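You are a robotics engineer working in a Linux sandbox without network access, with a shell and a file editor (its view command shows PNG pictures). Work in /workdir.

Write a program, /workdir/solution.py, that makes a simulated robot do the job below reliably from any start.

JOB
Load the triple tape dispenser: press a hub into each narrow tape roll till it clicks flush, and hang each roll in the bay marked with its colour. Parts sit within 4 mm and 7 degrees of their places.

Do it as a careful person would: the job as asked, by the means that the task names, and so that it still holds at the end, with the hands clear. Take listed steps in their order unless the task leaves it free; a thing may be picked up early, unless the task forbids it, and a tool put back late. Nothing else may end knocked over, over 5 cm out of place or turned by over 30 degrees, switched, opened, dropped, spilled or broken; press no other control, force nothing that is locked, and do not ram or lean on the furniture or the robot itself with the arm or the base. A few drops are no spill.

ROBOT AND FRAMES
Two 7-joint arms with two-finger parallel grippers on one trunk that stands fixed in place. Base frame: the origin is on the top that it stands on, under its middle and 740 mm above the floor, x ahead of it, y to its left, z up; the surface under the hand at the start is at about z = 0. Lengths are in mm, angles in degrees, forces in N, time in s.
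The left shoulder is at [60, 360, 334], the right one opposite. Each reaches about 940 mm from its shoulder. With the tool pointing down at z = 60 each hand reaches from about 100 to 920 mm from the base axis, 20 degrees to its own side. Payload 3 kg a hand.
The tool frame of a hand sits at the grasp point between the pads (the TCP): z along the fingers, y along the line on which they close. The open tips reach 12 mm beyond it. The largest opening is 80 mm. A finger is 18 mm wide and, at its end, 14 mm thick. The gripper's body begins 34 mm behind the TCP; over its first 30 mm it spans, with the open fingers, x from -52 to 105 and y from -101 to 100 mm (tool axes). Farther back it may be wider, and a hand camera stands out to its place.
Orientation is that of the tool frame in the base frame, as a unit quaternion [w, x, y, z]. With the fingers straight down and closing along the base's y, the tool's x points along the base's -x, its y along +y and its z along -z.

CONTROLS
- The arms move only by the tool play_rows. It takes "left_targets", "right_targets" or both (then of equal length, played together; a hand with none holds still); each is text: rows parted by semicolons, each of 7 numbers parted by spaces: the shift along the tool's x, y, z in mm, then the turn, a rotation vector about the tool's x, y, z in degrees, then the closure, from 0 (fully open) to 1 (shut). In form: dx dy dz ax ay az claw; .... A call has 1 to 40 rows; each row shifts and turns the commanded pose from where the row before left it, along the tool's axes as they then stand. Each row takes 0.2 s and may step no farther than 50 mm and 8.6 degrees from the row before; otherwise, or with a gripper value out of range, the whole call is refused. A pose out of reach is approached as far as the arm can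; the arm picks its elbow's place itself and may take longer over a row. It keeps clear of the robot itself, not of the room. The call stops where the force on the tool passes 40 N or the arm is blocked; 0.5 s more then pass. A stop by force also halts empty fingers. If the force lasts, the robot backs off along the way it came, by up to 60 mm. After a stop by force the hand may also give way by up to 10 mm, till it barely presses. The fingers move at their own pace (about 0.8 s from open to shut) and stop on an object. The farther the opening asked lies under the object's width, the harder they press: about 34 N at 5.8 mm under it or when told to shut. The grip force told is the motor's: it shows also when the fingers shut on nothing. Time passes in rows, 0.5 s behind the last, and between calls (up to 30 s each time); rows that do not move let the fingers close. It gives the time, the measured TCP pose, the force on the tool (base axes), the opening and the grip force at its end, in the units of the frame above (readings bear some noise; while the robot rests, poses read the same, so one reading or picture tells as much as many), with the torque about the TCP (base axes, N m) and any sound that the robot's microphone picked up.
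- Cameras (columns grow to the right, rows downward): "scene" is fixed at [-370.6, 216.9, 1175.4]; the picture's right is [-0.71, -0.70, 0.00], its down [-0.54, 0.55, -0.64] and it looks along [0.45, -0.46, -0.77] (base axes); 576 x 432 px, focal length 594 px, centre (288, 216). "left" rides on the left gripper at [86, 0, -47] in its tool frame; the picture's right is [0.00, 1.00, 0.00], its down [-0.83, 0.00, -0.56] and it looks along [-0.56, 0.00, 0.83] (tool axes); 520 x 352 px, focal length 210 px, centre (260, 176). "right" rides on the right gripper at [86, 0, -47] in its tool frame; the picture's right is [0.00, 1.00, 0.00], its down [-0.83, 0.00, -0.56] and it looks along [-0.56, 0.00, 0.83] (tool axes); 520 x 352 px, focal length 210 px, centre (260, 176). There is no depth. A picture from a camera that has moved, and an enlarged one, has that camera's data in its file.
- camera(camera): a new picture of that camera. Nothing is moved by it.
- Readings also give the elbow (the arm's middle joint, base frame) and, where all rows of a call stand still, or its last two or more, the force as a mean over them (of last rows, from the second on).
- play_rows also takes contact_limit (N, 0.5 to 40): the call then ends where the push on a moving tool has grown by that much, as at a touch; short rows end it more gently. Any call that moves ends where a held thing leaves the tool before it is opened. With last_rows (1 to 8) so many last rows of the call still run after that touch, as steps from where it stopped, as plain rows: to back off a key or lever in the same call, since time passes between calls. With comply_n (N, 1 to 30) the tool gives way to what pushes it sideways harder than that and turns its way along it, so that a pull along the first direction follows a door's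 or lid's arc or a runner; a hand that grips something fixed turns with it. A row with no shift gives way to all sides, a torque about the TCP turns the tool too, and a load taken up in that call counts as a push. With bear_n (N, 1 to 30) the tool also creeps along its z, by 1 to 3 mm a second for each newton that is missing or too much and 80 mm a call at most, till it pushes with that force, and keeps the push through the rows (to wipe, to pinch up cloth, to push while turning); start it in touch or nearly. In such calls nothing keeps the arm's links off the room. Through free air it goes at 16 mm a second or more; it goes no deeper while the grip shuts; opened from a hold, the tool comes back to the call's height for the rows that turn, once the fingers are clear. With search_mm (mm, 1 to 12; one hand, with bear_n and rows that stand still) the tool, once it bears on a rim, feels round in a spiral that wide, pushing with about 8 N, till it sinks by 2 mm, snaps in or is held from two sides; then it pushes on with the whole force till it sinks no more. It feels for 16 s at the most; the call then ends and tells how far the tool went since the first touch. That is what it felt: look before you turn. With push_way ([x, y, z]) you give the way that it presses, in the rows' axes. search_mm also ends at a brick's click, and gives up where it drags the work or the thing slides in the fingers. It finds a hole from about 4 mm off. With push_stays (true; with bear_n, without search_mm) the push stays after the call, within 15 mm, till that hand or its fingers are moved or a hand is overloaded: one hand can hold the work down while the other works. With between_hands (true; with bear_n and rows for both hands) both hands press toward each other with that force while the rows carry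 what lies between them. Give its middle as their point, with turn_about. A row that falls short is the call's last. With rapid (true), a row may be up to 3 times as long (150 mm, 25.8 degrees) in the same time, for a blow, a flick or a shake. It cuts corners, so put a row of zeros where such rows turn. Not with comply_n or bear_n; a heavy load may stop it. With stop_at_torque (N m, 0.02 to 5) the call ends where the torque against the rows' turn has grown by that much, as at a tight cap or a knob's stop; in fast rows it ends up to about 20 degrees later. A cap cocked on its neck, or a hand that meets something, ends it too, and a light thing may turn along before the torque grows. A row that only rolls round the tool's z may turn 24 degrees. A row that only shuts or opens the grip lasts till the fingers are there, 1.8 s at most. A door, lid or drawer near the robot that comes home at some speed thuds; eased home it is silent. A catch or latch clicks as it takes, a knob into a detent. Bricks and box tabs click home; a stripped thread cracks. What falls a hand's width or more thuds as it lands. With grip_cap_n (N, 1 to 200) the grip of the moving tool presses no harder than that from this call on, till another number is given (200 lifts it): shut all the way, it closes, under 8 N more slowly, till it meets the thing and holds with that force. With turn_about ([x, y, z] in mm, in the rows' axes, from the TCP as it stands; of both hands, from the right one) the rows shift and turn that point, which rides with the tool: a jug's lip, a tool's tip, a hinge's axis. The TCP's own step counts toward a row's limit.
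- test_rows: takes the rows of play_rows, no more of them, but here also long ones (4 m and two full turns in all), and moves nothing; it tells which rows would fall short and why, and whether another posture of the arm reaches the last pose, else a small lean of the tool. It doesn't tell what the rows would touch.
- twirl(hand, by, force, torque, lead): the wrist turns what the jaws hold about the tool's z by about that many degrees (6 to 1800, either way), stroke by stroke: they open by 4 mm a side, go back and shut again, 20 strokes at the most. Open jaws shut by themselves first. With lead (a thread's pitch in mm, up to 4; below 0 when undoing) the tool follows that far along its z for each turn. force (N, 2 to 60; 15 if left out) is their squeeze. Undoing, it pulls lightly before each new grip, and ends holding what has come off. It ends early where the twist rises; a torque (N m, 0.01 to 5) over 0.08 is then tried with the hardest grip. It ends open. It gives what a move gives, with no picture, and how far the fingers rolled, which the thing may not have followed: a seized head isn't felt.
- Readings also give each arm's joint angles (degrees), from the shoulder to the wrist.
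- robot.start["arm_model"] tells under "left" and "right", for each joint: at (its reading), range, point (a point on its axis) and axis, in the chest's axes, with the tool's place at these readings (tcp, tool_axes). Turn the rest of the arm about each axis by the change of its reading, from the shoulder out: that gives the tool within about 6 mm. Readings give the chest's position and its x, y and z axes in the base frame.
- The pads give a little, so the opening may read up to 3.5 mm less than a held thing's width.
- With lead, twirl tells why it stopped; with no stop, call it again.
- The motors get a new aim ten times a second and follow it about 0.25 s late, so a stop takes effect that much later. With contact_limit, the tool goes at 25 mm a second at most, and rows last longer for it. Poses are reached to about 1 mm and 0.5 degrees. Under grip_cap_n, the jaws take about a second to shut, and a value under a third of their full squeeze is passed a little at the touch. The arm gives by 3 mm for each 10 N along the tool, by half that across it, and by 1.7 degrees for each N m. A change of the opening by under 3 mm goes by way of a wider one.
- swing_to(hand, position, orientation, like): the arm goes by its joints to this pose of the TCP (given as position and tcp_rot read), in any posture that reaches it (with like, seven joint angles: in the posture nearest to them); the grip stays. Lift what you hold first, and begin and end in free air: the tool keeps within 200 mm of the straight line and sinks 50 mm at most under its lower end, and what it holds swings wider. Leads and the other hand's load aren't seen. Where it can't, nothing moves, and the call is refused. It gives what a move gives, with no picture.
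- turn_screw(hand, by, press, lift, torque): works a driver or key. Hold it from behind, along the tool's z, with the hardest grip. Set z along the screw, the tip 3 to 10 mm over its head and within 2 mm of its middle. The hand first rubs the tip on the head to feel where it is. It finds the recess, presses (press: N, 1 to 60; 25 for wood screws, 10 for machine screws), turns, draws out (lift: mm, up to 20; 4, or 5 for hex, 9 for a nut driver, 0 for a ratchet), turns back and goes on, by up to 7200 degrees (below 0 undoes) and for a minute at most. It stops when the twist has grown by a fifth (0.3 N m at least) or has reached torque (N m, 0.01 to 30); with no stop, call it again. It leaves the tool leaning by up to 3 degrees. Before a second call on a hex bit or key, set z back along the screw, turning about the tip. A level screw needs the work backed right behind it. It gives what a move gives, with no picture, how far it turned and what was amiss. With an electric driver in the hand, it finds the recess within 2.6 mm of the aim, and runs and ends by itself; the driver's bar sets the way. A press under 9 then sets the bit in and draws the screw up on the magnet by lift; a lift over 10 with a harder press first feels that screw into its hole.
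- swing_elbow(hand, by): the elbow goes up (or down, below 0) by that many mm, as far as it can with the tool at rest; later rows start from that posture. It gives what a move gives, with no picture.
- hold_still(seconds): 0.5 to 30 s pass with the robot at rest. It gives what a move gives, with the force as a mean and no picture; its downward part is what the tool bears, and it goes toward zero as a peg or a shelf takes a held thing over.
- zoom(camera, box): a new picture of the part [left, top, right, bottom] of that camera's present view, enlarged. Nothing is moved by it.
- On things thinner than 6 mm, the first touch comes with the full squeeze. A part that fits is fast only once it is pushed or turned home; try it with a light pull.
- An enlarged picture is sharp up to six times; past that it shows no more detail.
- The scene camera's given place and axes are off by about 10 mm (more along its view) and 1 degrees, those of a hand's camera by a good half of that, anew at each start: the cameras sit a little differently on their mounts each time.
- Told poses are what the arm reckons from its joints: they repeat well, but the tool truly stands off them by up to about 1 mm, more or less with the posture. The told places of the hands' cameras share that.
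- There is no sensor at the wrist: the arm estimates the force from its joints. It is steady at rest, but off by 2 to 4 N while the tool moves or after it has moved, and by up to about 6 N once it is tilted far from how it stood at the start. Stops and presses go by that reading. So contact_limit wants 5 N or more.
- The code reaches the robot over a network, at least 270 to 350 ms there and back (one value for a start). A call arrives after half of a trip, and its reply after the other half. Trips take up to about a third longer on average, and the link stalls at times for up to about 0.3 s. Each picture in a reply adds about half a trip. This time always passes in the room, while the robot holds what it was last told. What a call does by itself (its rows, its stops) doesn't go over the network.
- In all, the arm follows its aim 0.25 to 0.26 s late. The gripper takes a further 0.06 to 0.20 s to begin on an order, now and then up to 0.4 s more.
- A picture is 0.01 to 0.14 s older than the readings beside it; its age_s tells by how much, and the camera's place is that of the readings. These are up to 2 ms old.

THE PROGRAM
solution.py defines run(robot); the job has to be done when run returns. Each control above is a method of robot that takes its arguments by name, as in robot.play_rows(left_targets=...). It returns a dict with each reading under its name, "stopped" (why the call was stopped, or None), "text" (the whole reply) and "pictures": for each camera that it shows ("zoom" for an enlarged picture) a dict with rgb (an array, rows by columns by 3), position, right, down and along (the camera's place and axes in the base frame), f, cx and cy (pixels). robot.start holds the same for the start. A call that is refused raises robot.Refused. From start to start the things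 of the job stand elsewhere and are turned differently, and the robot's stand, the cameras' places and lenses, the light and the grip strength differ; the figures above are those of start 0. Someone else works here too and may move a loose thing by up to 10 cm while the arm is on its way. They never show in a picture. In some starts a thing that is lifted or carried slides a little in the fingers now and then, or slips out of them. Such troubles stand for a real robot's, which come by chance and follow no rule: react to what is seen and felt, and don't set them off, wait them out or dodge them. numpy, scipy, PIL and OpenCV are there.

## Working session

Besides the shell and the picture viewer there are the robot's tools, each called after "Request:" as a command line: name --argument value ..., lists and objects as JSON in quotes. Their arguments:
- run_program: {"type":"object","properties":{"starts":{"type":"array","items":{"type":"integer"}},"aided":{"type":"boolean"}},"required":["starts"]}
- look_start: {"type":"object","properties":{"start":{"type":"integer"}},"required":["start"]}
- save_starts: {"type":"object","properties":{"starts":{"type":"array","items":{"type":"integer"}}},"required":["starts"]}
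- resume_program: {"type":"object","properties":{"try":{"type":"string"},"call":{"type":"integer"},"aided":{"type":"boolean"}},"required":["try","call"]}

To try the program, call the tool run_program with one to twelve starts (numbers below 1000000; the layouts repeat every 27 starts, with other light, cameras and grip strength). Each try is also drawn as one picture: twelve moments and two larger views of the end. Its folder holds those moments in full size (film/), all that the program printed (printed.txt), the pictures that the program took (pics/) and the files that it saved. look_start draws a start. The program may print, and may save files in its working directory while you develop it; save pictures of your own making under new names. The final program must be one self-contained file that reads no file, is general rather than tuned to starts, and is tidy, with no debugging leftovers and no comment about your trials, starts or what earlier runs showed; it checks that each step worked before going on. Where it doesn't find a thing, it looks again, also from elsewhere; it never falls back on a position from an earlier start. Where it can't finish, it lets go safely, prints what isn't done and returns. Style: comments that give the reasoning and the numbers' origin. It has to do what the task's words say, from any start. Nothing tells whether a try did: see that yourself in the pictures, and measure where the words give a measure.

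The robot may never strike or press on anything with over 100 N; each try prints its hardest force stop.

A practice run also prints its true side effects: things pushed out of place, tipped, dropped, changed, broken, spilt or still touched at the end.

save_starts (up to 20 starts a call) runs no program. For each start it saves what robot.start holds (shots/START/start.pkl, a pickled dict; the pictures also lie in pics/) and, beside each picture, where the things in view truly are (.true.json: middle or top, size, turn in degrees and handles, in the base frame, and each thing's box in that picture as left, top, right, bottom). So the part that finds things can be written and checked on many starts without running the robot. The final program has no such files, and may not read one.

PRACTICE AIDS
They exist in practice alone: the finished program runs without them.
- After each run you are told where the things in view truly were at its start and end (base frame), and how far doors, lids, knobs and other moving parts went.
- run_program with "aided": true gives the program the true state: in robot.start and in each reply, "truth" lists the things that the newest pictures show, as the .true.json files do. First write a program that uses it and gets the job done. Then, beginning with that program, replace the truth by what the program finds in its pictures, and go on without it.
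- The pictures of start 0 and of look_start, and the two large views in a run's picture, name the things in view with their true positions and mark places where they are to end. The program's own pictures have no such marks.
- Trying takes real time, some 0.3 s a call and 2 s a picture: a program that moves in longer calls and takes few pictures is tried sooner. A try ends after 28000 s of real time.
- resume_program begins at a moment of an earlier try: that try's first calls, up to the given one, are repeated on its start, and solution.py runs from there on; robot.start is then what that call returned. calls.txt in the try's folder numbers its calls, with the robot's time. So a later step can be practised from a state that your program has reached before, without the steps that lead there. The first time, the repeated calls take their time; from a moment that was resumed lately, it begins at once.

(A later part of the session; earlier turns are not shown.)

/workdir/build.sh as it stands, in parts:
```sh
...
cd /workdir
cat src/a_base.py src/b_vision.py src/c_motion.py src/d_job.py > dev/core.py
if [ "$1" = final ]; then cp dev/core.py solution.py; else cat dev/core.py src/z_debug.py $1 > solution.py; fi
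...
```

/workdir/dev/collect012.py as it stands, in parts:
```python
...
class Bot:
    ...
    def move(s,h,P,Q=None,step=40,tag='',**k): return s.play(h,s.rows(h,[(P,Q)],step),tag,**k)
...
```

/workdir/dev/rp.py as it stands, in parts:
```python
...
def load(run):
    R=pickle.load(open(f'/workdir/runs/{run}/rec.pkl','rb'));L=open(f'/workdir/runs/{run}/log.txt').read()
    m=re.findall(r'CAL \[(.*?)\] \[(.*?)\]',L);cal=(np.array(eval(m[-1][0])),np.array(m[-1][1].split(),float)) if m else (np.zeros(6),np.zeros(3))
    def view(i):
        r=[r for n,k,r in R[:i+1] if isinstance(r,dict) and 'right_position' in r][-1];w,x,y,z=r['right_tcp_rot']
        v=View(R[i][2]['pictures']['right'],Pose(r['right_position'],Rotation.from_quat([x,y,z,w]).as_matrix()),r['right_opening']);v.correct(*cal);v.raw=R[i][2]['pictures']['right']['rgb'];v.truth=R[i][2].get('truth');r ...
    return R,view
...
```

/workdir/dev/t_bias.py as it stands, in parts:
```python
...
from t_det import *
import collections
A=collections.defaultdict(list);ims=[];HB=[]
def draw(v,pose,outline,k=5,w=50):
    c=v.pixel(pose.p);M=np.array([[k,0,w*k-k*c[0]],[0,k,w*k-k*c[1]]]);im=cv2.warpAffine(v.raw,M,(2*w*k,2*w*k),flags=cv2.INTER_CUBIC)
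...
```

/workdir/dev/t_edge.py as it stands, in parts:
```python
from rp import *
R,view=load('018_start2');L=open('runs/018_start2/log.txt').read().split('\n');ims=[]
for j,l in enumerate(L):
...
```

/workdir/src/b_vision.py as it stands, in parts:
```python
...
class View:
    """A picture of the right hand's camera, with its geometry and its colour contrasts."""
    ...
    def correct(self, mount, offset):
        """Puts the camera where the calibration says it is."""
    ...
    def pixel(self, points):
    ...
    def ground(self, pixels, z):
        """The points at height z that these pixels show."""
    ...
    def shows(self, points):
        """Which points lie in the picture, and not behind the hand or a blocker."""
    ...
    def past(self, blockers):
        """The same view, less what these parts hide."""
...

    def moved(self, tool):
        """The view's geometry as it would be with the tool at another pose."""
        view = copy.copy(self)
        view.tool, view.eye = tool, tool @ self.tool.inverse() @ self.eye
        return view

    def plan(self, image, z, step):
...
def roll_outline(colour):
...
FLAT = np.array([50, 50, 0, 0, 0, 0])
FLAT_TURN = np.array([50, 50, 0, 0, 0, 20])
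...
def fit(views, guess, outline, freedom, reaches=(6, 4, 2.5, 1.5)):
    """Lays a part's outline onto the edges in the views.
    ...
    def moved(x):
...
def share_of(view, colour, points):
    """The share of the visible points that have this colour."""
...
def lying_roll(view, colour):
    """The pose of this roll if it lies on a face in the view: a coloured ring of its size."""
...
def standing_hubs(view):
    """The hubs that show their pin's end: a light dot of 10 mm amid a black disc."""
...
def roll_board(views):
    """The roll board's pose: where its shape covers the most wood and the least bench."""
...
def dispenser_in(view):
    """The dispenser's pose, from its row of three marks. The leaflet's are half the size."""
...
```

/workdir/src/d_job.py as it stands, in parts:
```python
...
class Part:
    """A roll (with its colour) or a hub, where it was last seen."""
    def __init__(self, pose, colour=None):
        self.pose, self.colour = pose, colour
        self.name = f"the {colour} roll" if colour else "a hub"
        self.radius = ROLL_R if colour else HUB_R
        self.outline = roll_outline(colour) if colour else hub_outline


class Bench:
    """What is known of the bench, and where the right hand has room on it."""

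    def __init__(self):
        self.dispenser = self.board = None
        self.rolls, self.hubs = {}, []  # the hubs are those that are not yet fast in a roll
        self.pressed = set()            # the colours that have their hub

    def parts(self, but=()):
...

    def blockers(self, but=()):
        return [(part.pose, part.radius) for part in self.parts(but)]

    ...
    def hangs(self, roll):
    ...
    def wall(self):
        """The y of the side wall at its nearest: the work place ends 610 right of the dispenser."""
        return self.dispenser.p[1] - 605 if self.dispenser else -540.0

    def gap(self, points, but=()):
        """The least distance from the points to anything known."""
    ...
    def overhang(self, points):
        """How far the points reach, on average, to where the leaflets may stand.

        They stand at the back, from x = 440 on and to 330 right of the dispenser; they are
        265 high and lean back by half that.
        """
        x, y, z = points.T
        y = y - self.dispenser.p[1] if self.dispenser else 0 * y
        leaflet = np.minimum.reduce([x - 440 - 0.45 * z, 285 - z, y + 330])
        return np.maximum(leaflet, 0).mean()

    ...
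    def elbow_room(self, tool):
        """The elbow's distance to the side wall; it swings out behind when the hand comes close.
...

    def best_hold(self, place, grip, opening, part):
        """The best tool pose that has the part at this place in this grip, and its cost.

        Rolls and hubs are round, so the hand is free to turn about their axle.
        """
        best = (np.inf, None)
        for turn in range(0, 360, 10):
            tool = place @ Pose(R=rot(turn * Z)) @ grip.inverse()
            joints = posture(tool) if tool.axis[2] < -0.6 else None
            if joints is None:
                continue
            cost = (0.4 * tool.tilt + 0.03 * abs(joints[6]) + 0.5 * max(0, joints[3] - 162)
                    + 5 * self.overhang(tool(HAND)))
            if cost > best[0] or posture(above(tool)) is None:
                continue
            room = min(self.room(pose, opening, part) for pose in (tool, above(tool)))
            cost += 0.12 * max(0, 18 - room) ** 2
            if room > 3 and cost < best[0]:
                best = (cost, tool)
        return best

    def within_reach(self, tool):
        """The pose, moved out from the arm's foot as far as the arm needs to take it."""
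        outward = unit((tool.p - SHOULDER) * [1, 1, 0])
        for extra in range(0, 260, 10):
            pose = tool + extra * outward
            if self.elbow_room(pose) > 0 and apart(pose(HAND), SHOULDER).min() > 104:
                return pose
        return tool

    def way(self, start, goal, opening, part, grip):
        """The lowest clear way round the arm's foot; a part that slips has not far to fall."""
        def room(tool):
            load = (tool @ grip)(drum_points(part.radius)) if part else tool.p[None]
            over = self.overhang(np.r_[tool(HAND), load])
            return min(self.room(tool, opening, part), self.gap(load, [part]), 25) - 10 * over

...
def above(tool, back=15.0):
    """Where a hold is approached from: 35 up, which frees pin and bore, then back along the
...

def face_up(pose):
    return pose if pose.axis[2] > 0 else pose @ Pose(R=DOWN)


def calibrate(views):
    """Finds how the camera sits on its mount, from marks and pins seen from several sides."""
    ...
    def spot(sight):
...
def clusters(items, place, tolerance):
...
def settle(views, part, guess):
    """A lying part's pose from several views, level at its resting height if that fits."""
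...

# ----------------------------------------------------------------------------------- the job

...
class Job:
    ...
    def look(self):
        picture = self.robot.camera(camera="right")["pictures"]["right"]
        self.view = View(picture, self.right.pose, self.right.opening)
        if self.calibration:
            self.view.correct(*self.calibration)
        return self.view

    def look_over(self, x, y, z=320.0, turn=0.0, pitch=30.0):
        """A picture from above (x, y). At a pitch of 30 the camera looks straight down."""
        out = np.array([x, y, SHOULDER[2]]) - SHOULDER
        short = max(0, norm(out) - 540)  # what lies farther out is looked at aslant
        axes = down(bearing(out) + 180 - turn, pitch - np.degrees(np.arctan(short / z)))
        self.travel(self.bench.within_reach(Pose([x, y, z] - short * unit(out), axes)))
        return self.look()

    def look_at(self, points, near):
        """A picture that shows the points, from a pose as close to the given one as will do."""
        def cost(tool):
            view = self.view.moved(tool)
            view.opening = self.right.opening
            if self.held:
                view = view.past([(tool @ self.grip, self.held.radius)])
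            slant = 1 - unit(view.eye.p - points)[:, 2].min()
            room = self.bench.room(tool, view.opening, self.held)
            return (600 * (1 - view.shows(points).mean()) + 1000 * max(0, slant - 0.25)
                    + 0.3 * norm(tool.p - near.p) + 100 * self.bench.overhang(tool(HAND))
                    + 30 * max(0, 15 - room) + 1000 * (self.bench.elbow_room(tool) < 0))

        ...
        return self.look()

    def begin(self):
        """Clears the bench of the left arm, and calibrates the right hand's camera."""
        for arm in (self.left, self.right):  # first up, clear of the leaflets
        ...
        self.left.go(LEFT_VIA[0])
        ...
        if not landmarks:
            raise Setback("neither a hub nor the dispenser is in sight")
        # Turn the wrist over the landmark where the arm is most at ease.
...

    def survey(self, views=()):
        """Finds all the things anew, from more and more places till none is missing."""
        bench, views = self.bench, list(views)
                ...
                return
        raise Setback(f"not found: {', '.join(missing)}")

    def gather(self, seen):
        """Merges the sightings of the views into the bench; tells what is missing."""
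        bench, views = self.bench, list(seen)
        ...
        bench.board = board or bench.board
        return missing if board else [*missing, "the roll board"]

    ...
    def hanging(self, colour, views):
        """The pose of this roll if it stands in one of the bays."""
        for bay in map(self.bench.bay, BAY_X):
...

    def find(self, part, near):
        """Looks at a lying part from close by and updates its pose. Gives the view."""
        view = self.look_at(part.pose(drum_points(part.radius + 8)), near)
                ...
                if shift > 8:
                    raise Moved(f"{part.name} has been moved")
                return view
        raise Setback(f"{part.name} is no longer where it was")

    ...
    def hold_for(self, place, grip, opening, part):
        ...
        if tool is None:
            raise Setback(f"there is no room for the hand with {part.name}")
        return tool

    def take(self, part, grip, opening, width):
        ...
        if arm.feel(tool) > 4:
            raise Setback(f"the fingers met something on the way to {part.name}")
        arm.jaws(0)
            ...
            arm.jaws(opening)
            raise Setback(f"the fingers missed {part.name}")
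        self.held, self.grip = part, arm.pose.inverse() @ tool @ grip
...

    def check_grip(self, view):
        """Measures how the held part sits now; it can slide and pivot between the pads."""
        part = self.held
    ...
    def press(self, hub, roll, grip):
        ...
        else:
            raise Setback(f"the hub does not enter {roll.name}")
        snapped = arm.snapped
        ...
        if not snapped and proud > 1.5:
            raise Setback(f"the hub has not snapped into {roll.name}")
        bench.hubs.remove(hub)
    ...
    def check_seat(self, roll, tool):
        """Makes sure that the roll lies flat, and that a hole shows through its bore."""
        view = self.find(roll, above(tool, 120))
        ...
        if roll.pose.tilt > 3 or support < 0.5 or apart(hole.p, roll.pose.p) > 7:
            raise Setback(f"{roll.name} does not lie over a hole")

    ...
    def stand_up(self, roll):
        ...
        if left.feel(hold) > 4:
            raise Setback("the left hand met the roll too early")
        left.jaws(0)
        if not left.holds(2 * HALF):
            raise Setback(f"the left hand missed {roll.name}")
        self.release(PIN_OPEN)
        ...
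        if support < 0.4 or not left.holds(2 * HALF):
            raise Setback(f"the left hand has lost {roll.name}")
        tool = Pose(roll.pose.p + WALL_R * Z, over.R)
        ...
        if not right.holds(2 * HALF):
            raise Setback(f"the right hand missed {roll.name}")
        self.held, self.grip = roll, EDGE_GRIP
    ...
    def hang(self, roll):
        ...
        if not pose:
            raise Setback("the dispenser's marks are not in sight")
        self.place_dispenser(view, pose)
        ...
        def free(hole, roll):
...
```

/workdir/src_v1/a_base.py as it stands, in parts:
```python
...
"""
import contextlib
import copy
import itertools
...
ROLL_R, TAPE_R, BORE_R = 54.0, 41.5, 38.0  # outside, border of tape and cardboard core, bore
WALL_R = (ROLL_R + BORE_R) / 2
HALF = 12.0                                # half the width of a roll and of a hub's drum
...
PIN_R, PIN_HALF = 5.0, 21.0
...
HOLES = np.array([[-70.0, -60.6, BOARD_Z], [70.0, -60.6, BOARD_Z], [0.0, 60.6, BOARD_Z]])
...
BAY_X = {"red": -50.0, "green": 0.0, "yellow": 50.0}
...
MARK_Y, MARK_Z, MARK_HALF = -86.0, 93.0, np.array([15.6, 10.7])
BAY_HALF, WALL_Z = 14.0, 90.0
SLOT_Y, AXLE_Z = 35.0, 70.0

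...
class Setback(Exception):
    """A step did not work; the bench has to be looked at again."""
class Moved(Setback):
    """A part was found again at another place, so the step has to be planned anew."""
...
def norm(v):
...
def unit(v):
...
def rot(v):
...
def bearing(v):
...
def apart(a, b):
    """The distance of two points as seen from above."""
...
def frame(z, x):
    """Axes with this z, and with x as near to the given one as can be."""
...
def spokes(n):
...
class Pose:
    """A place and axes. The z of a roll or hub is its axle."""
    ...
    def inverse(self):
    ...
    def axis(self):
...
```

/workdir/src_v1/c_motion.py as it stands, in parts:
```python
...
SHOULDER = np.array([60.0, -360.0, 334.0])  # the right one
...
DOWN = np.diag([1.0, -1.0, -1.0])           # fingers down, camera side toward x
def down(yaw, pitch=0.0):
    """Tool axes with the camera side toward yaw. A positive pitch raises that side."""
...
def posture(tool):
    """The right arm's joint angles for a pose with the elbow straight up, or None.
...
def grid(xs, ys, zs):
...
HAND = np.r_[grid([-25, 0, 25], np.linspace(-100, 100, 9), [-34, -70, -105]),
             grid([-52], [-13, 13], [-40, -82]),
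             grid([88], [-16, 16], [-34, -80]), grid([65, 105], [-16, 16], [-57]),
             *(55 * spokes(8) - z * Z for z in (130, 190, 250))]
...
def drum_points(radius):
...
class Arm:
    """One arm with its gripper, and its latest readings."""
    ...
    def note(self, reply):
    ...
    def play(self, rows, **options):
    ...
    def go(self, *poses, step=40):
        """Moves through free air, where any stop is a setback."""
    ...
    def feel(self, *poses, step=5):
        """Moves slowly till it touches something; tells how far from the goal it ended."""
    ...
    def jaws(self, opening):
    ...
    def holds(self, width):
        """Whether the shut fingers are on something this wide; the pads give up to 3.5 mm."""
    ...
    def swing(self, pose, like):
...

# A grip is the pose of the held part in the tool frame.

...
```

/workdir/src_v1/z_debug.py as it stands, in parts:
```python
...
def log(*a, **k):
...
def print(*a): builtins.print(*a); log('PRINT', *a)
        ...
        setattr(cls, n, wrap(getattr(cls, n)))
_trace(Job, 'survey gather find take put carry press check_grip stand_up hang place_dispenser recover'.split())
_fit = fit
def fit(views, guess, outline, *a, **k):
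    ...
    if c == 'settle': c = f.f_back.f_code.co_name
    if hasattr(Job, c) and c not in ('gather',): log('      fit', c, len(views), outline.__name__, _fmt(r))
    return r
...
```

```bash
cd /workdir && python - <<'E'
p='src/a_base.py';s=open(p).read()
s=s.replace("import contextlib\n","import collections\nimport contextlib\n")
s=s.replace("BAY_HALF, WALL_Z = 14.0, 90.0\nSLOT_Y, AXLE_Z = 35.0, 70.0","WALL_Z, SLOT_Y, AXLE_Z = 90.0, 35.0, 70.0")
open(p,'w').write(s)

p='src/c_motion.py';s=open(p).read()
s=s[:s.index("# A grip is the pose")]+'''# The pose of a held part in the tool frame, its width between the pads, and the opening on the
# way in. That leaves 9 to 13 mm of play a side, as far as the hub's rim and the bore allow.
Grip = collections.namedtuple("Grip", "pose width opening")


def pin_grip(pitch, cant=0):
    """Across the pin, with the fingertips 2 mm over the hub's web."""
    tool = Pose((17.5 + abs(pitch) / 15 + abs(cant) / 2) * Z, rot(cant * X) @ down(0, pitch))
    return Grip(tool.inverse(), 2 * PIN_R, 28.0)


def wall_grip(pitch, side):
    """On a roll's wall, with the fingertips 4 mm over its lower face."""
    tool = Pose([0, side * WALL_R, 4 + abs(pitch) / 10], down(0, pitch))
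    return Grip(tool.inverse(), ROLL_R - BORE_R, 36.0)


PITCHES = (0, 10, 20, 30, 40, 50, -10, -20, -30)  # leaning reaches parts beside an arm's foot
PIN_GRIPS = [pin_grip(pitch) for pitch in PITCHES]
# A hub can tip by 16 degrees on its pin, so in a tight place the hand may lean sideways too.
CANTED_GRIPS = [pin_grip(pitch, cant) for pitch in PITCHES for cant in (14, -14)]
WALL_GRIPS = [wall_grip(pitch, side) for pitch in PITCHES[:5] for side in (1, -1)]
EDGE_GRIP = Grip(Pose(WALL_R * Z, frame(Y, X)), 2 * HALF, 50.0)  # fingers toward the axle
'''
open(p,'w').write(s)

p='src/d_job.py';s=open(p).read()
a,b=s.split("# ----------------------------------------------------------------------------------- the job")
a=a.replace('''        self.outline = roll_outline(colour) if colour else hub_outline
''','''        self.outline = roll_outline(colour) if colour else hub_outline
        self.set_aside = False
''')
a=a.replace("def best_hold(self, place, grip, opening, part):","def best_hold(self, place, grip, part):")
a=a.replace("@ grip.inverse()","@ grip.pose.inverse()").replace("self.room(pose, opening, part) for pose in (tool","self.room(pose, grip.opening, part) for pose in (tool")
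a=a.replace("(tool @ grip)(drum","(tool @ grip.pose)(drum")
a=a.replace('''to where the leaflets may stand.

        They stand at the back, from x = 440 on and to 330 right of the dispenser; they are
        265 high and lean back by half that.''','''to where other things may stand.

        Leaflets stand at the back, from x = 440 on and to 330 right of the dispenser; they are
        265 high and lean back by half that. Another job's parts, 45 high, begin 345 left of it.''')
a=a.replace("return np.maximum(leaflet, 0).mean()","return np.maximum(leaflet, np.minimum(y - 345, 55 - z)).clip(0).mean()")
a=a.replace('''    def within_reach(''','''    def free(self, spot, part, margin=4):
        """Whether the part could lie at the spot."""
        return self.gap(spot + 0.9 * drum_points(part.radius), [part]) > margin and all(
            apart(other.pose.p, spot) > part.radius + other.radius + margin
            for other in self.parts(but=[part]) if other.pose.tilt < 45)

    def covered(self, part):
        """Whether another part lies on it or in it."""
        return any(apart(other.pose.p, part.pose.p) < part.radius + other.radius - 12
                   and other.pose.p[2] > part.pose.p[2] + (-5 if part.colour else 5)
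                   for other in self.parts(but=[part]) if other.pose.tilt < 60)

    def spare_spot(self, part):
        """The nearest empty place on the bench where the arm can take the part at any lean."""
        def cost(spot):
            return (apart(spot, part.pose.p) + 10 * max(0, abs(apart(spot, SHOULDER) - 450) - 110)
                    + 20 * max(0, ROLL_R + part.radius + 15 - apart(spot, holes).min())
                    + sum(1000 * (not self.free(spot, part, margin)) for margin in (5, 20, 45)))

        holes = self.board(HOLES)
        ys = self.dispenser.p[1] + np.arange(-440, 281, 30)
        return min(grid(range(170, 381, 30), ys, [0]), key=cost)

    def within_reach(''')
a=a.replace('''def face_up(pose):
    return pose if pose.axis[2] > 0 else pose @ Pose(R=DOWN)


''','')
open('src/d_bench.py','w').write(a.rstrip()+'\n')
E
rm src/d_job.py; sed -i 's#src/d_job.py#src/d_bench.py src/e_job.py#' build.sh
cat > src/e_job.py <<'E'


# ----------------------------------------------------------------------------------- the job

# The left arm waits high over its own side. It comes down by way of LEFT_VIA to LEFT_READY,
# where its hand points to the right with the fingers one over the other. With each pose go the
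# joint angles that keep its elbow up.
LEFT_PARK = Pose([328, 172, 895], down(145, -65)), [35, -45, 0, 100, 0, 60, 0]
LEFT_VIA = Pose([350, 250, 550], down(180)), [21, -42, 0, 124, 0, 97, 21]
LEFT_READY = Pose([350, 30, 320], frame(-Y, -X)), [19, -18, 10, 162, 114, 77, -56]
# Where the bench is looked at from: x, and y from the dispenser. Each view spans 600 by 900.
SURVEY = [(330, -270), (340, 60), (300, 260), (190, -240), (170, 200), (410, -400), (380, -90)]
MOST_SETBACKS, MOST_STEPS = 12, 45  # an undisturbed job takes about 11 steps


class Job:
    def __init__(self, robot):
        self.robot = robot
        self.right, self.left = Arm(robot, "right"), Arm(robot, "left")
        self.bench = Bench()
        self.calibration = None
        self.view = None              # the latest picture
        self.held = self.grip = None  # what the right hand holds, and how
        self.left_is_down = False

    # Moving and looking

    def travel(self, goal):
        arm = self.right
        leg = []
        for pose in self.bench.way(arm.pose, goal, arm.opening, self.held, self.grip):
            leg.append(pose)
            # The elbow drifts sideways on the way, which costs reach and brings it nearer to
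            # the wall. Where there is air under the hand, it is set upright again.
            tight = self.bench.elbow_room(pose) < 35
            if pose is goal or (tight and pose.p[2] > 140 and len(leg) > 4):
                arm.go(*leg)
                leg, joints = [], posture(pose)
                drift = 0 if joints is None else abs(joints - arm.joints).max()
                if pose.p[2] > 140 and drift > (15 if tight else 22):
                    with contextlib.suppress(self.robot.Refused):
                        arm.swing(pose, joints)

    def look(self):
        picture = self.robot.camera(camera="right")["pictures"]["right"]
        self.view = View(picture, self.right.pose, self.right.opening)
        if self.calibration:
            self.view.correct(*self.calibration)
        return self.view

    def look_over(self, x, y, z=320.0, turn=None, pitch=30.0):
        """A picture from above (x, y). At a pitch of 30 the camera looks straight down."""
        out = np.array([x, y, SHOULDER[2]]) - SHOULDER
        short = max(0, norm(out) - 560)
        if turn is None:  # where the arm falls short, the picture's long side points outward
            turn = 80 if short else 0
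        tool = Pose([x, y, z] - short * unit(out), down(bearing(out) + 180 - turn, pitch))
        self.travel(self.bench.within_reach(tool))
        return self.look()

    def look_at(self, points, near):
        """A picture that shows the points, from a pose as close to the given one as will do."""
        def cost(tool):
            view = self.past_load(self.view.moved(tool, self.right.opening))
            slant = 1 - unit(view.eye.p - points)[:, 2].min()
            room = self.bench.room(tool, view.opening, self.held)
            return (600 * (1 - view.shows(points).mean()) + 1000 * max(0, slant - 0.25)
                    + 0.3 * norm(tool.p - near.p) + 100 * self.bench.overhang(tool(HAND))
                    + 30 * max(0, 15 - room) + 1000 * (self.bench.elbow_room(tool) < 0))

        shifts = [0 * Z, *50 * spokes(8), *100 * spokes(8), *150 * spokes(8)]
        self.travel(min((self.bench.within_reach(near + shift) for shift in shifts), key=cost))
        return self.look()

    def past_load(self, view):
        return view.past([(view.tool @ self.grip.pose, self.held.radius)] if self.held else [])

    def begin(self, shift):
        """Clears the bench of the left arm, and calibrates the right hand's camera."""
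        if self.left.pose.p[2] < 800:
            for arm in (self.left, self.right):  # first up, clear of the leaflets
                arm.go(arm.pose + max(0, 340 - arm.pose.p[2]) * Z)
            self.left.go(LEFT_VIA[0])
            self.left.swing(*LEFT_PARK)
        views = [self.look_over(330 + shift, -40), self.look_over(430, -310 + shift)]
        landmarks = [hub.p for view in views for hub in standing_hubs(view)]
        for pose in filter(None, map(dispenser_in, views)):
            self.bench.dispenser = pose
            landmarks.append(pose(MARK_Y * Y))
        if not landmarks:
            raise Setback("neither a hub nor the dispenser is in sight")
        # Turn the wrist over the landmark where the arm is most at ease.
        x, y, _ = min(landmarks, key=lambda p: abs(apart(p, SHOULDER) - 420) + abs(p[0] - 280))
        views += [self.look_over(x + shift, y, 200, turn, 0) for turn in (80, -5, -90, -175)]
        self.calibration = calibrate(views)
        return views

    def survey(self, views=(), shift=0):
        """Finds all the things anew, from more and more places till none is missing."""
        seen = {view: parts_in(view) for view in views}
        for x, y in SURVEY:
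            middle = self.bench.dispenser.p[1] if self.bench.dispenser else 0
            view = self.look_over(x + shift, middle + y + shift)
            seen[view] = parts_in(view)
            if len(seen) > 1 and not (missing := self.gather(seen)):
                return
        raise Setback(f"not found: {', '.join(missing)}")

    def gather(self, seen):
        """Merges the sightings of the views into the bench; tells what is missing."""
        bench, views = self.bench, list(seen)
        missing = [] if any(map(self.locate_dispenser, reversed(views))) else ["the dispenser"]
        sights = [(view, part) for view in reversed(views) for part in seen[view]]
        bench.rolls, bench.hubs = {}, []
        for colour in (*BAY_X, None):
            if colour in bench.pressed and (pose := self.hanging(colour, views)):
                bench.rolls[colour] = Part(pose, colour)
                continue
            groups = clusters([s for s in sights if s[1].colour == colour],
                              lambda sight: sight[1].pose.p, 15)
            for group in sorted(groups, key=len, reverse=True):
                part = group[0][1]
                part.pose, support = settle([view for view, _ in group], part, part.pose)
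                if len(group) < 2 or support < 0.55:
                    continue
                taken = bench.hubs + [bench.rolls[c] for c in bench.pressed & set(bench.rolls)]
                if colour:
                    bench.rolls.setdefault(colour, part)
                elif all(apart(part.pose.p, other.pose.p) > 40 for other in taken):
                    bench.hubs.append(part)
        missing += [f"the {colour} roll" for colour in BAY_X if colour not in bench.rolls]
        if len(bench.hubs) + len(bench.pressed) < 3:
            missing.append("a hub")
        board = roll_board([view.past(bench.blockers()) for view in views])
        bench.board = board or bench.board
        return missing if board else [*missing, "the roll board"]

    def locate_dispenser(self, view):
        """Updates the dispenser's pose; tells whether the view shows it."""
        if pose := dispenser_in(view):
            mark = pose([0, MARK_Y, MARK_Z])
            guess = pose + (view.ground(view.pixel(mark), MARK_Z) - mark)
            self.bench.dispenser = fit([view], guess, marks_outline, FLAT_TURN, (3, 1.5))[0]
        return pose is not None

    def hanging(self, colour, views):
        """The pose of this roll if it stands in one of the bays."""
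        for bay in map(self.bench.bay, BAY_X):
            def outline(eye):  # only what stands out over the walls
                return [(contrast, *(a[bay(edge[0])[:, 2] > WALL_Z + 4] for a in edge))
                        for contrast, *edge in roll_outline(colour)(eye)]
            pose, support = fit(views, bay, outline, np.array([20, 20, 5, 1, 1, 0]), (4, 2.5, 1.5))
            rim = pose(drum_points(ROLL_R) * [1, 1, 0.8])
            top = rim[rim[:, 2] > WALL_Z + 10]
            if support > 0.6 and max(share_of(view, colour, top) for view in views) > 0.5:
                return pose
        return None

    def find(self, part, near):
        """Looks at a lying part from close by and updates its pose. Gives the view."""
        view = self.past_load(self.look_at(part.pose(drum_points(part.radius + 8)), near))
        others = self.bench.parts(but=[part])
        guesses = [seen.pose for seen in parts_in(view) if seen.colour == part.colour
                   and all(apart(seen.pose.p, other.pose.p) > 20 for other in others)]
        for guess in [part.pose, *guesses]:
            pose, support = settle([view], part, guess)
            if support > 0.6:
                shift, part.pose = apart(pose.p, part.pose.p), pose
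                if shift > 8:
                    raise Moved(f"{part.name} has been moved")
                return view
        raise Setback(f"{part.name} is no longer where it was")

    # Taking and putting down

    def hold_for(self, place, grip, part):
        tool = self.bench.best_hold(place, grip, part)[1]
        if tool is None:
            raise Setback(f"there is no room for the hand with {part.name}")
        return tool

    def grasp(self, part, grip):
        arm = self.right
        arm.jaws(grip.opening)
        views = [self.find(part, above(self.hold_for(part.pose, grip, part), 100))]
        tool = self.hold_for(part.pose, grip, part)
        self.travel(above(tool))
        # A second, slanted view gives height and tilt, and shows that the part is still there.
        views.append(self.look())
        pose, _ = settle(views, part, part.pose)
        if fit(views[1:], pose, part.outline, FLAT / 50, (2, 1.5))[1] < 0.45:
            raise Moved(f"{part.name} has been moved")
        part.pose = Pose(pose.p, frame(pose.axis, (tool @ grip.pose).R[:, 0]))
        tool = part.pose @ grip.pose.inverse()
        arm.go(tool + 30 * part.pose.axis)
        if arm.feel(tool) > 4:
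            raise Setback(f"the fingers met something on the way to {part.name}")
        arm.jaws(0)
        if not arm.holds(grip.width):
            raise Setback(f"the fingers missed {part.name}")
        # The pads have set the part square to them.
        held = arm.pose.inverse() @ part.pose
        square = frame(held.axis * [1, 0, 1], held.R[:, 0])
        self.held, self.grip = part, grip._replace(pose=Pose(R=square @ held.R.T) @ held)

    def take(self, part, grip):
        self.grasp(part, grip)
        self.right.go(self.right.pose + 30 * Z, above(self.right.pose), step=15)

    def check_grip(self, view):
        """Measures how the held part sits now; it can slide and pivot between the pads."""
        closing = abs(self.grip.pose.R[1])
        freedom = np.r_[10 - 8 * closing, 0.5 + 10 * closing]
        pose, support = fit([view], view.tool @ self.grip.pose, self.held.outline, freedom,
                            (14, 8, 5, 3, 2))
        if support < 0.45 or not self.right.holds(self.grip.width):
            raise Setback(f"{self.held.name} does not sit in the hand as it should")
        self.grip = self.grip._replace(pose=view.tool.inverse() @ pose)

    def aim(self, tool):
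        """Looks at the held part again, and shifts its hold by what it has slid since."""
        place = tool @ self.grip.pose
        self.check_grip(self.look())
        axes = frame(place.axis, (tool @ self.grip.pose).R[:, 0])
        return Pose(place.p, axes) @ self.grip.pose.inverse()

    def release(self, opening=None):
        arm = self.right
        arm.jaws(opening or self.grip.opening)
        self.held.pose = arm.pose @ self.grip.pose
        self.held = self.grip = None
        arm.go(arm.pose + 30 * Z, above(arm.pose), step=20)

    def put(self, place):
        tool = self.hold_for(place, self.grip, self.held)
        self.travel(above(tool))
        self.right.feel(tool + 30 * Z, tool + 0.5 * Z)
        self.release()

    def carry(self, part, place):
        """Moves a lying part, by the pin if it has one; tells whether the hand had room."""
        def cost(grip):
            return sum(self.bench.best_hold(pose, grip, part)[0] for pose in (part.pose, place))

        bare = self.bench.bare(part)
        for grips in ([WALL_GRIPS] if bare else [PIN_GRIPS, CANTED_GRIPS]):
            grip = min(grips, key=cost)
            if cost(grip) < np.inf:
                self.take(part, grip)
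                self.put(place)
                return True
        return False

    # Pressing

    def check_seat(self, roll, grip):
        """Makes sure that the roll lies flat, and that a hole shows through its bore."""
        view = self.find(roll, above(self.hold_for(roll.pose, grip, roll), 120))
        hole, support = fit([view], Pose(roll.pose.p - HALF * Z), hole_outline, FLAT, (7, 4, 2))
        if roll.pose.tilt > 3 or support < 0.5 or apart(hole.p, roll.pose.p) > 7.5:
            raise Setback(f"{roll.name} does not lie over a hole")

    def press(self, hub, roll, grip):
        arm = self.right
        self.check_seat(roll, grip)
        self.take(hub, grip)
        for _ in range(3):
            self.check_seat(roll, self.grip)
            self.check_grip(self.view)
            tool = self.hold_for(roll.pose, self.grip, roll)
            self.travel(above(tool))
            tool = self.aim(tool)
            if fit([self.past_load(self.view)], roll.pose, roll.outline, FLAT / 50, (3, 2))[1] < 0.3:
                continue  # the roll is gone from under the hub
            arm.go(tool + 32 * Z)
            if arm.feel(tool, step=3) < 12:  # it has entered; on the rim it stops 24 short
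                return self.push_home(roll)
            arm.go(above(tool), step=15)
        raise Setback(f"the hub does not enter {roll.name}")

    def push_home(self, roll):
        """The catch takes at under 15 N; 20 N leaves the drum on the board, flush with the roll."""
        arm, hub = self.right, self.held
        snapped = arm.snapped
        arm.play([np.zeros(6)] * 8, bear_n=20, push_way=(-Z @ arm.pose.R).tolist())
        snapped |= arm.snapped
        proud = ((arm.pose @ self.grip.pose).p - roll.pose.p)[2]
        arm.play([np.r_[5 * Z @ arm.pose.R, 0, 0, 0]])  # the arm gave 6 mm under that push
        self.release()
        if not snapped and proud > 1:
            raise Setback(f"the hub has not snapped into {roll.name}")
        self.bench.hubs.remove(hub)
        self.bench.pressed.add(roll.colour)

    # Hanging

    def hand_over(self, roll, middle):
        """Gives the roll, held level by its pin, to the left hand, which takes it by its faces."""
        right, left = self.right, self.left
        tool = Pose(middle, frame(Z, -Y)) @ self.grip.pose.inverse()
        self.travel(tool)
        left.jaws(EDGE_GRIP.opening)
        self.left_is_down = True
        left.swing(*LEFT_VIA)
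        left.swing(*LEFT_READY)
        hold = Pose(middle + WALL_R * Y, LEFT_READY[0].R)
        left.go(hold + 60 * Y)
        right.go(self.aim(tool))
        left.go(hold + 32 * Y)
        if left.feel(hold) > 4:
            raise Setback("the left hand met the roll too early")
        left.jaws(0)
        if not left.holds(2 * HALF):
            raise Setback(f"the left hand missed {roll.name}")
        self.release()

    def take_back(self, roll, middle):
        """The left hand turns the roll upright, and the right takes it from above."""
        right, left = self.right, self.left
        over = Pose(middle + 90 * Z, down(-90))
        for _ in range(3):
            right.jaws(EDGE_GRIP.opening)
            right.go(over)
            left.go(Pose(middle + WALL_R * Y, frame(-Y, -Z)))
            roll.pose, support = fit([self.look()], Pose(middle, frame(X, Y)), roll.outline,
                                     np.array([10, 10, 3, 1, 1, 0]), (14, 8, 5, 3, 2))
            if not left.holds(2 * HALF):
                raise Setback(f"the left hand has lost {roll.name}")
            tool = Pose(roll.pose.p + WALL_R * Z, over.R)
            if support > 0.4 and right.feel(tool + 28 * Z, tool) < 4:
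                right.jaws(0)
                if right.holds(2 * HALF):
                    self.held, self.grip = roll, EDGE_GRIP
                    return self.park_left()
        raise Setback(f"the right hand missed {roll.name}")

    def park_left(self):
        left = self.left
        left.jaws(EDGE_GRIP.opening)
        if left.pose.p[2] < 300:
            left.go(left.pose + -60 * left.pose.axis, Pose(LEFT_READY[0].p, left.pose.R))
        left.swing(*LEFT_VIA)
        left.swing(*LEFT_PARK)
        self.left_is_down = False

    def hold_in_bay(self, roll):
        bay = self.bench.bay(roll.colour)
        ways = [self.bench.best_hold(bay @ Pose(R=R), self.grip, roll) for R in (np.eye(3), DOWN)]
        tool = min(ways, key=lambda way: way[0])[1]
        if tool is None:
            raise Setback(f"there is no room for the hand at the {roll.colour} bay")
        return tool

    def hang(self, roll):
        arm, bench = self.right, self.bench
        for _ in range(3):
            marks = bench.dispenser(grid([-76, -25, 25, 76], [MARK_Y - 18, MARK_Y + 18], [MARK_Z]))
            if not self.locate_dispenser(self.look_at(marks, above(self.hold_in_bay(roll), 115))):
                raise Setback("the dispenser's marks are not in sight")
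            self.check_grip(self.view)
            tool = self.hold_in_bay(roll)
            self.travel(tool + 110 * Z)
            tool = self.aim(tool)
            arm.go(tool + 85 * Z)  # the roll's lower edge is 11 over the walls
            # The pins come to rest in their slots; on top of the walls they would stop 25 short.
            if arm.feel(tool + -3 * Z) < 12:
                break
            arm.go(tool + 110 * Z, step=15)
        else:
            raise Setback(f"{roll.name} does not go into its bay")
        self.release(31)  # no wider, or the fingers would touch the next roll
        roll.pose = self.hanging(roll.colour, [self.look()]) or Pose()
        if not bench.hangs(roll):
            raise Setback(f"{roll.name} does not hang in its bay")

    # Choosing the next step

    def pin_costs(self, part, place=None):
        return np.array([self.bench.best_hold(place or part.pose, grip, part)[0]
                         for grip in PIN_GRIPS])

    def seat_one(self):
        bench = self.bench
        moves = [(roll, Pose(hole + HALF * Z))
                 for roll in filter(bench.bare, bench.lying()) for hole in bench.board(HOLES)
                 if not bench.seated(roll) and bench.free(hole, roll)]
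        moves.sort(key=lambda move: apart(move[0].pose.p, move[1].p))
        return any(self.pin_costs(*move).min() < np.inf and self.carry(*move) for move in moves)

    def press_one(self):
        bench = self.bench
        hubs = [part for part in bench.lying() if not part.colour]
        seated = [roll for roll in bench.parts() if bench.bare(roll) and bench.seated(roll)]
        for hub, roll in itertools.product(hubs, seated):
            if norm(hub.pose.p - roll.pose.p) < 15 and hub.pose.tilt < 5:  # it lies loose in it
                self.grasp(hub, PIN_GRIPS[self.pin_costs(hub).argmin()])
                self.push_home(roll)
                return True
        # A hub goes in with the lean that it was taken with, so pair them to suit both ends.
        seated = [roll for roll in seated if not bench.covered(roll)][:len(hubs)]
        costs = {part: np.minimum(self.pin_costs(part), 1000) for part in seated + hubs}
        hubs = min(itertools.permutations(hubs, len(seated)), key=lambda hubs: sum(
            (costs[hub] + costs[roll]).min() for hub, roll in zip(hubs, seated)))
        for hub, roll in zip(hubs, seated):
            cost = costs[hub] + costs[roll]
            if cost.min() < min(costs[hub].min() + costs[roll].min() + 50, 1000):
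                self.press(hub, roll, PIN_GRIPS[cost.argmin()])
                return True
        return False

    def hang_one(self):
        bench = self.bench
        ready = [roll for roll in bench.lying() if roll.colour in bench.pressed]
        for roll in ready:
            cost = self.pin_costs(roll)[:2]  # with more lean, the two hands would meet
            if cost.min() < 100:
                self.take(roll, PIN_GRIPS[cost.argmin()])
                self.check_grip(self.look())
                # Beside the dispenser, and so high that the left hand passes over hung rolls.
                y = bench.dispenser.p[1]
                middle = np.array([410, y - 170 if y > -260 else y + 170, 245])
                self.hand_over(roll, middle)
                self.take_back(roll, middle)
                self.hang(roll)
                return True
        holes = sorted(bench.board(HOLES), key=lambda hole: -apart(hole, SHOULDER))
        return any(self.pin_costs(roll, Pose(hole + HALF * Z))[:2].min() < 100
                   and self.carry(roll, Pose(hole + HALF * Z))
                   for roll in ready for hole in holes if bench.free(hole, roll))

    def set_one_aside(self, parts):
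        """Moves a part that is in the way, or hard to get at, to a spare spot."""
        for part in sorted(parts, key=lambda part: -part.pose.p[2]):
            height = HALF if self.bench.bare(part) else PIN_HALF
            place = Pose(self.bench.spare_spot(part) + height * Z)
            if not part.set_aside and self.carry(part, place):
                part.set_aside = True
                return True
        return False

    def step(self):
        """Does the next thing that is due. All hubs go in before a roll is hung, if they can."""
        bench = self.bench
        waiting = [part for part in bench.lying() if not (part.colour and bench.seated(part))
                   and part.colour not in bench.pressed]
        if not (self.seat_one() or self.press_one() or self.set_one_aside(waiting)
                or self.hang_one() or self.set_one_aside(bench.lying())):
            raise Setback("the hand cannot get at the parts that are left")

    def let_go(self):
        """After a setback: sets down what is still held, and draws the hands back."""
        right, left = self.right, self.left
        reply = self.robot.hold_still(seconds=1.0)
        right.note(reply)
        left.note(reply)
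        if not (self.held and right.holds(self.grip.width)):
            self.held = self.grip = None
            right.jaws(min(80, right.opening + 8))
            if right.pose.p[2] < 140:
                right.go(right.pose + 30 * Z, above(right.pose), step=20)
        if self.left_is_down:
            self.park_left()
        if self.held:
            self.put(self.held.pose)


def run(robot):
    job = Job(robot)
    setbacks, known = 0, False
    for _ in range(MOST_STEPS):
        try:
            if setbacks:
                job.let_go()
            if not known:
                shift = (0, 30, -20)[setbacks % 3]  # a new try looks from other places
                job.survey(() if job.calibration else job.begin(shift), shift)
                if not job.bench.unhung():
                    return
            job.step()
            known = bool(job.bench.unhung())  # the finished job gets a last look
        except (Setback, robot.Refused) as setback:
            print(f"Setback: {setback}")
            setbacks, known = setbacks + 1, isinstance(setback, Moved)
            if setbacks == MOST_SETBACKS:
                break
    with contextlib.suppress(Setback, robot.Refused):
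        job.let_go()
    print(f"Not done: no roll hangs in these bays: {', '.join(job.bench.unhung())}")
E
python - <<'E'
p='/workdir/src/d_bench.py';s=open(p).read()
s=s.replace('''    def blockers(''','''    def lying(self):
        """The parts that lie on a face, with nothing on them."""
        return [part for part in self.parts() if part.pose.tilt < 45 and not self.covered(part)]

    def bare(self, part):
        return part.colour is not None and part.colour not in self.pressed

    def unhung(self):
        return [c for c in BAY_X if c not in self.rolls or not self.hangs(self.rolls[c])]

    def blockers(''')
s=s.replace('''class Bench:''','''def parts_in(view):
    rolls = [Part(pose, colour) for colour in BAY_X if (pose := lying_roll(view, colour))]
    return rolls + [Part(pose) for pose in standing_hubs(view)]


class Bench:''')
open(p,'w').write(s)
p='/workdir/src/b_vision.py';s=open(p).read()
s=s.replace("def moved(self, tool):","def moved(self, tool, opening):").replace('''tool @ self.tool.inverse() @ self.eye
''','''tool @ self.tool.inverse() @ self.eye
        view.opening = opening
''')
open(p,'w').write(s)
p='/workdir/src/e_job.py';s=open(p).read()
s=s.replace("setbacks, known = 0, False","setbacks, known, upset = 0, False, False").replace('''            if setbacks:
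                job.let_go()
''','''            if upset:
                job.let_go()
                upset = False
''').replace("setbacks, known = setbacks + 1, isinstance(setback, Moved)","setbacks, known, upset = setbacks + 1, isinstance(setback, Moved), True")
s=s.replace('''        self.travel(self.bench.within_reach(tool))
        return self.look()

    def look_at''','''        self.travel(self.bench.within_reach(tool))
        self.right.jaws(80)
        return self.look()

    def look_at''')
open(p,'w').write(s)
p='/workdir/src/z_debug.py';s=open(p).read()
s=s.replace("'survey gather find take put carry press check_grip stand_up hang place_dispenser recover'","'survey gather grasp put carry press push_home check_grip hand_over take_back hang let_go'")
s=s.replace("c not in ('gather',)","c not in ('gather','locate_dispenser') and (c!='hanging' or r[1]>0.4)")
s+='\nMOST_SETBACKS=4\n'
open(p,'w').write(s)
E
cat > dev/sum.py <<'E'
"""summary of runs: python dev/sum.py 019"""
import sys,glob,pickle,re,numpy as np
for d in sorted(glob.glob(f'/workdir/runs/{sys.argv[1]}_*'),key=lambda d:int(d.split('start')[-1])):
    try:L=open(d+'/log.txt').read().split('\n');R=pickle.load(open(d+'/rec.pkl','rb'))
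    except Exception as e:print(d,e);continue
    steps=''.join({'survey':'S','carry':'c','press':'p','hang':'h','let_go':'!'}.get(l.split()[1],'') for l in L if l.startswith('> '))
    print(d.split('/')[-1],int(d.split('start')[-1])%27,steps,'elbow',min(r['right_elbow'][1] for n,k,r in R if isinstance(r,dict) and 'right_elbow' in r))
    call=0
    for l in L:
        m=re.match(r'   (\d+) ',l)
        if m:call=m.group(1)
        if l.startswith(('PRINT','REFUSED','  TB')) or 'leant' in l or ('heard' in l and 'snap' not in l):print('    ',call,re.sub(' +',' ',l)[:210])
E
./build.sh
```

```text
1461 solution.py
```

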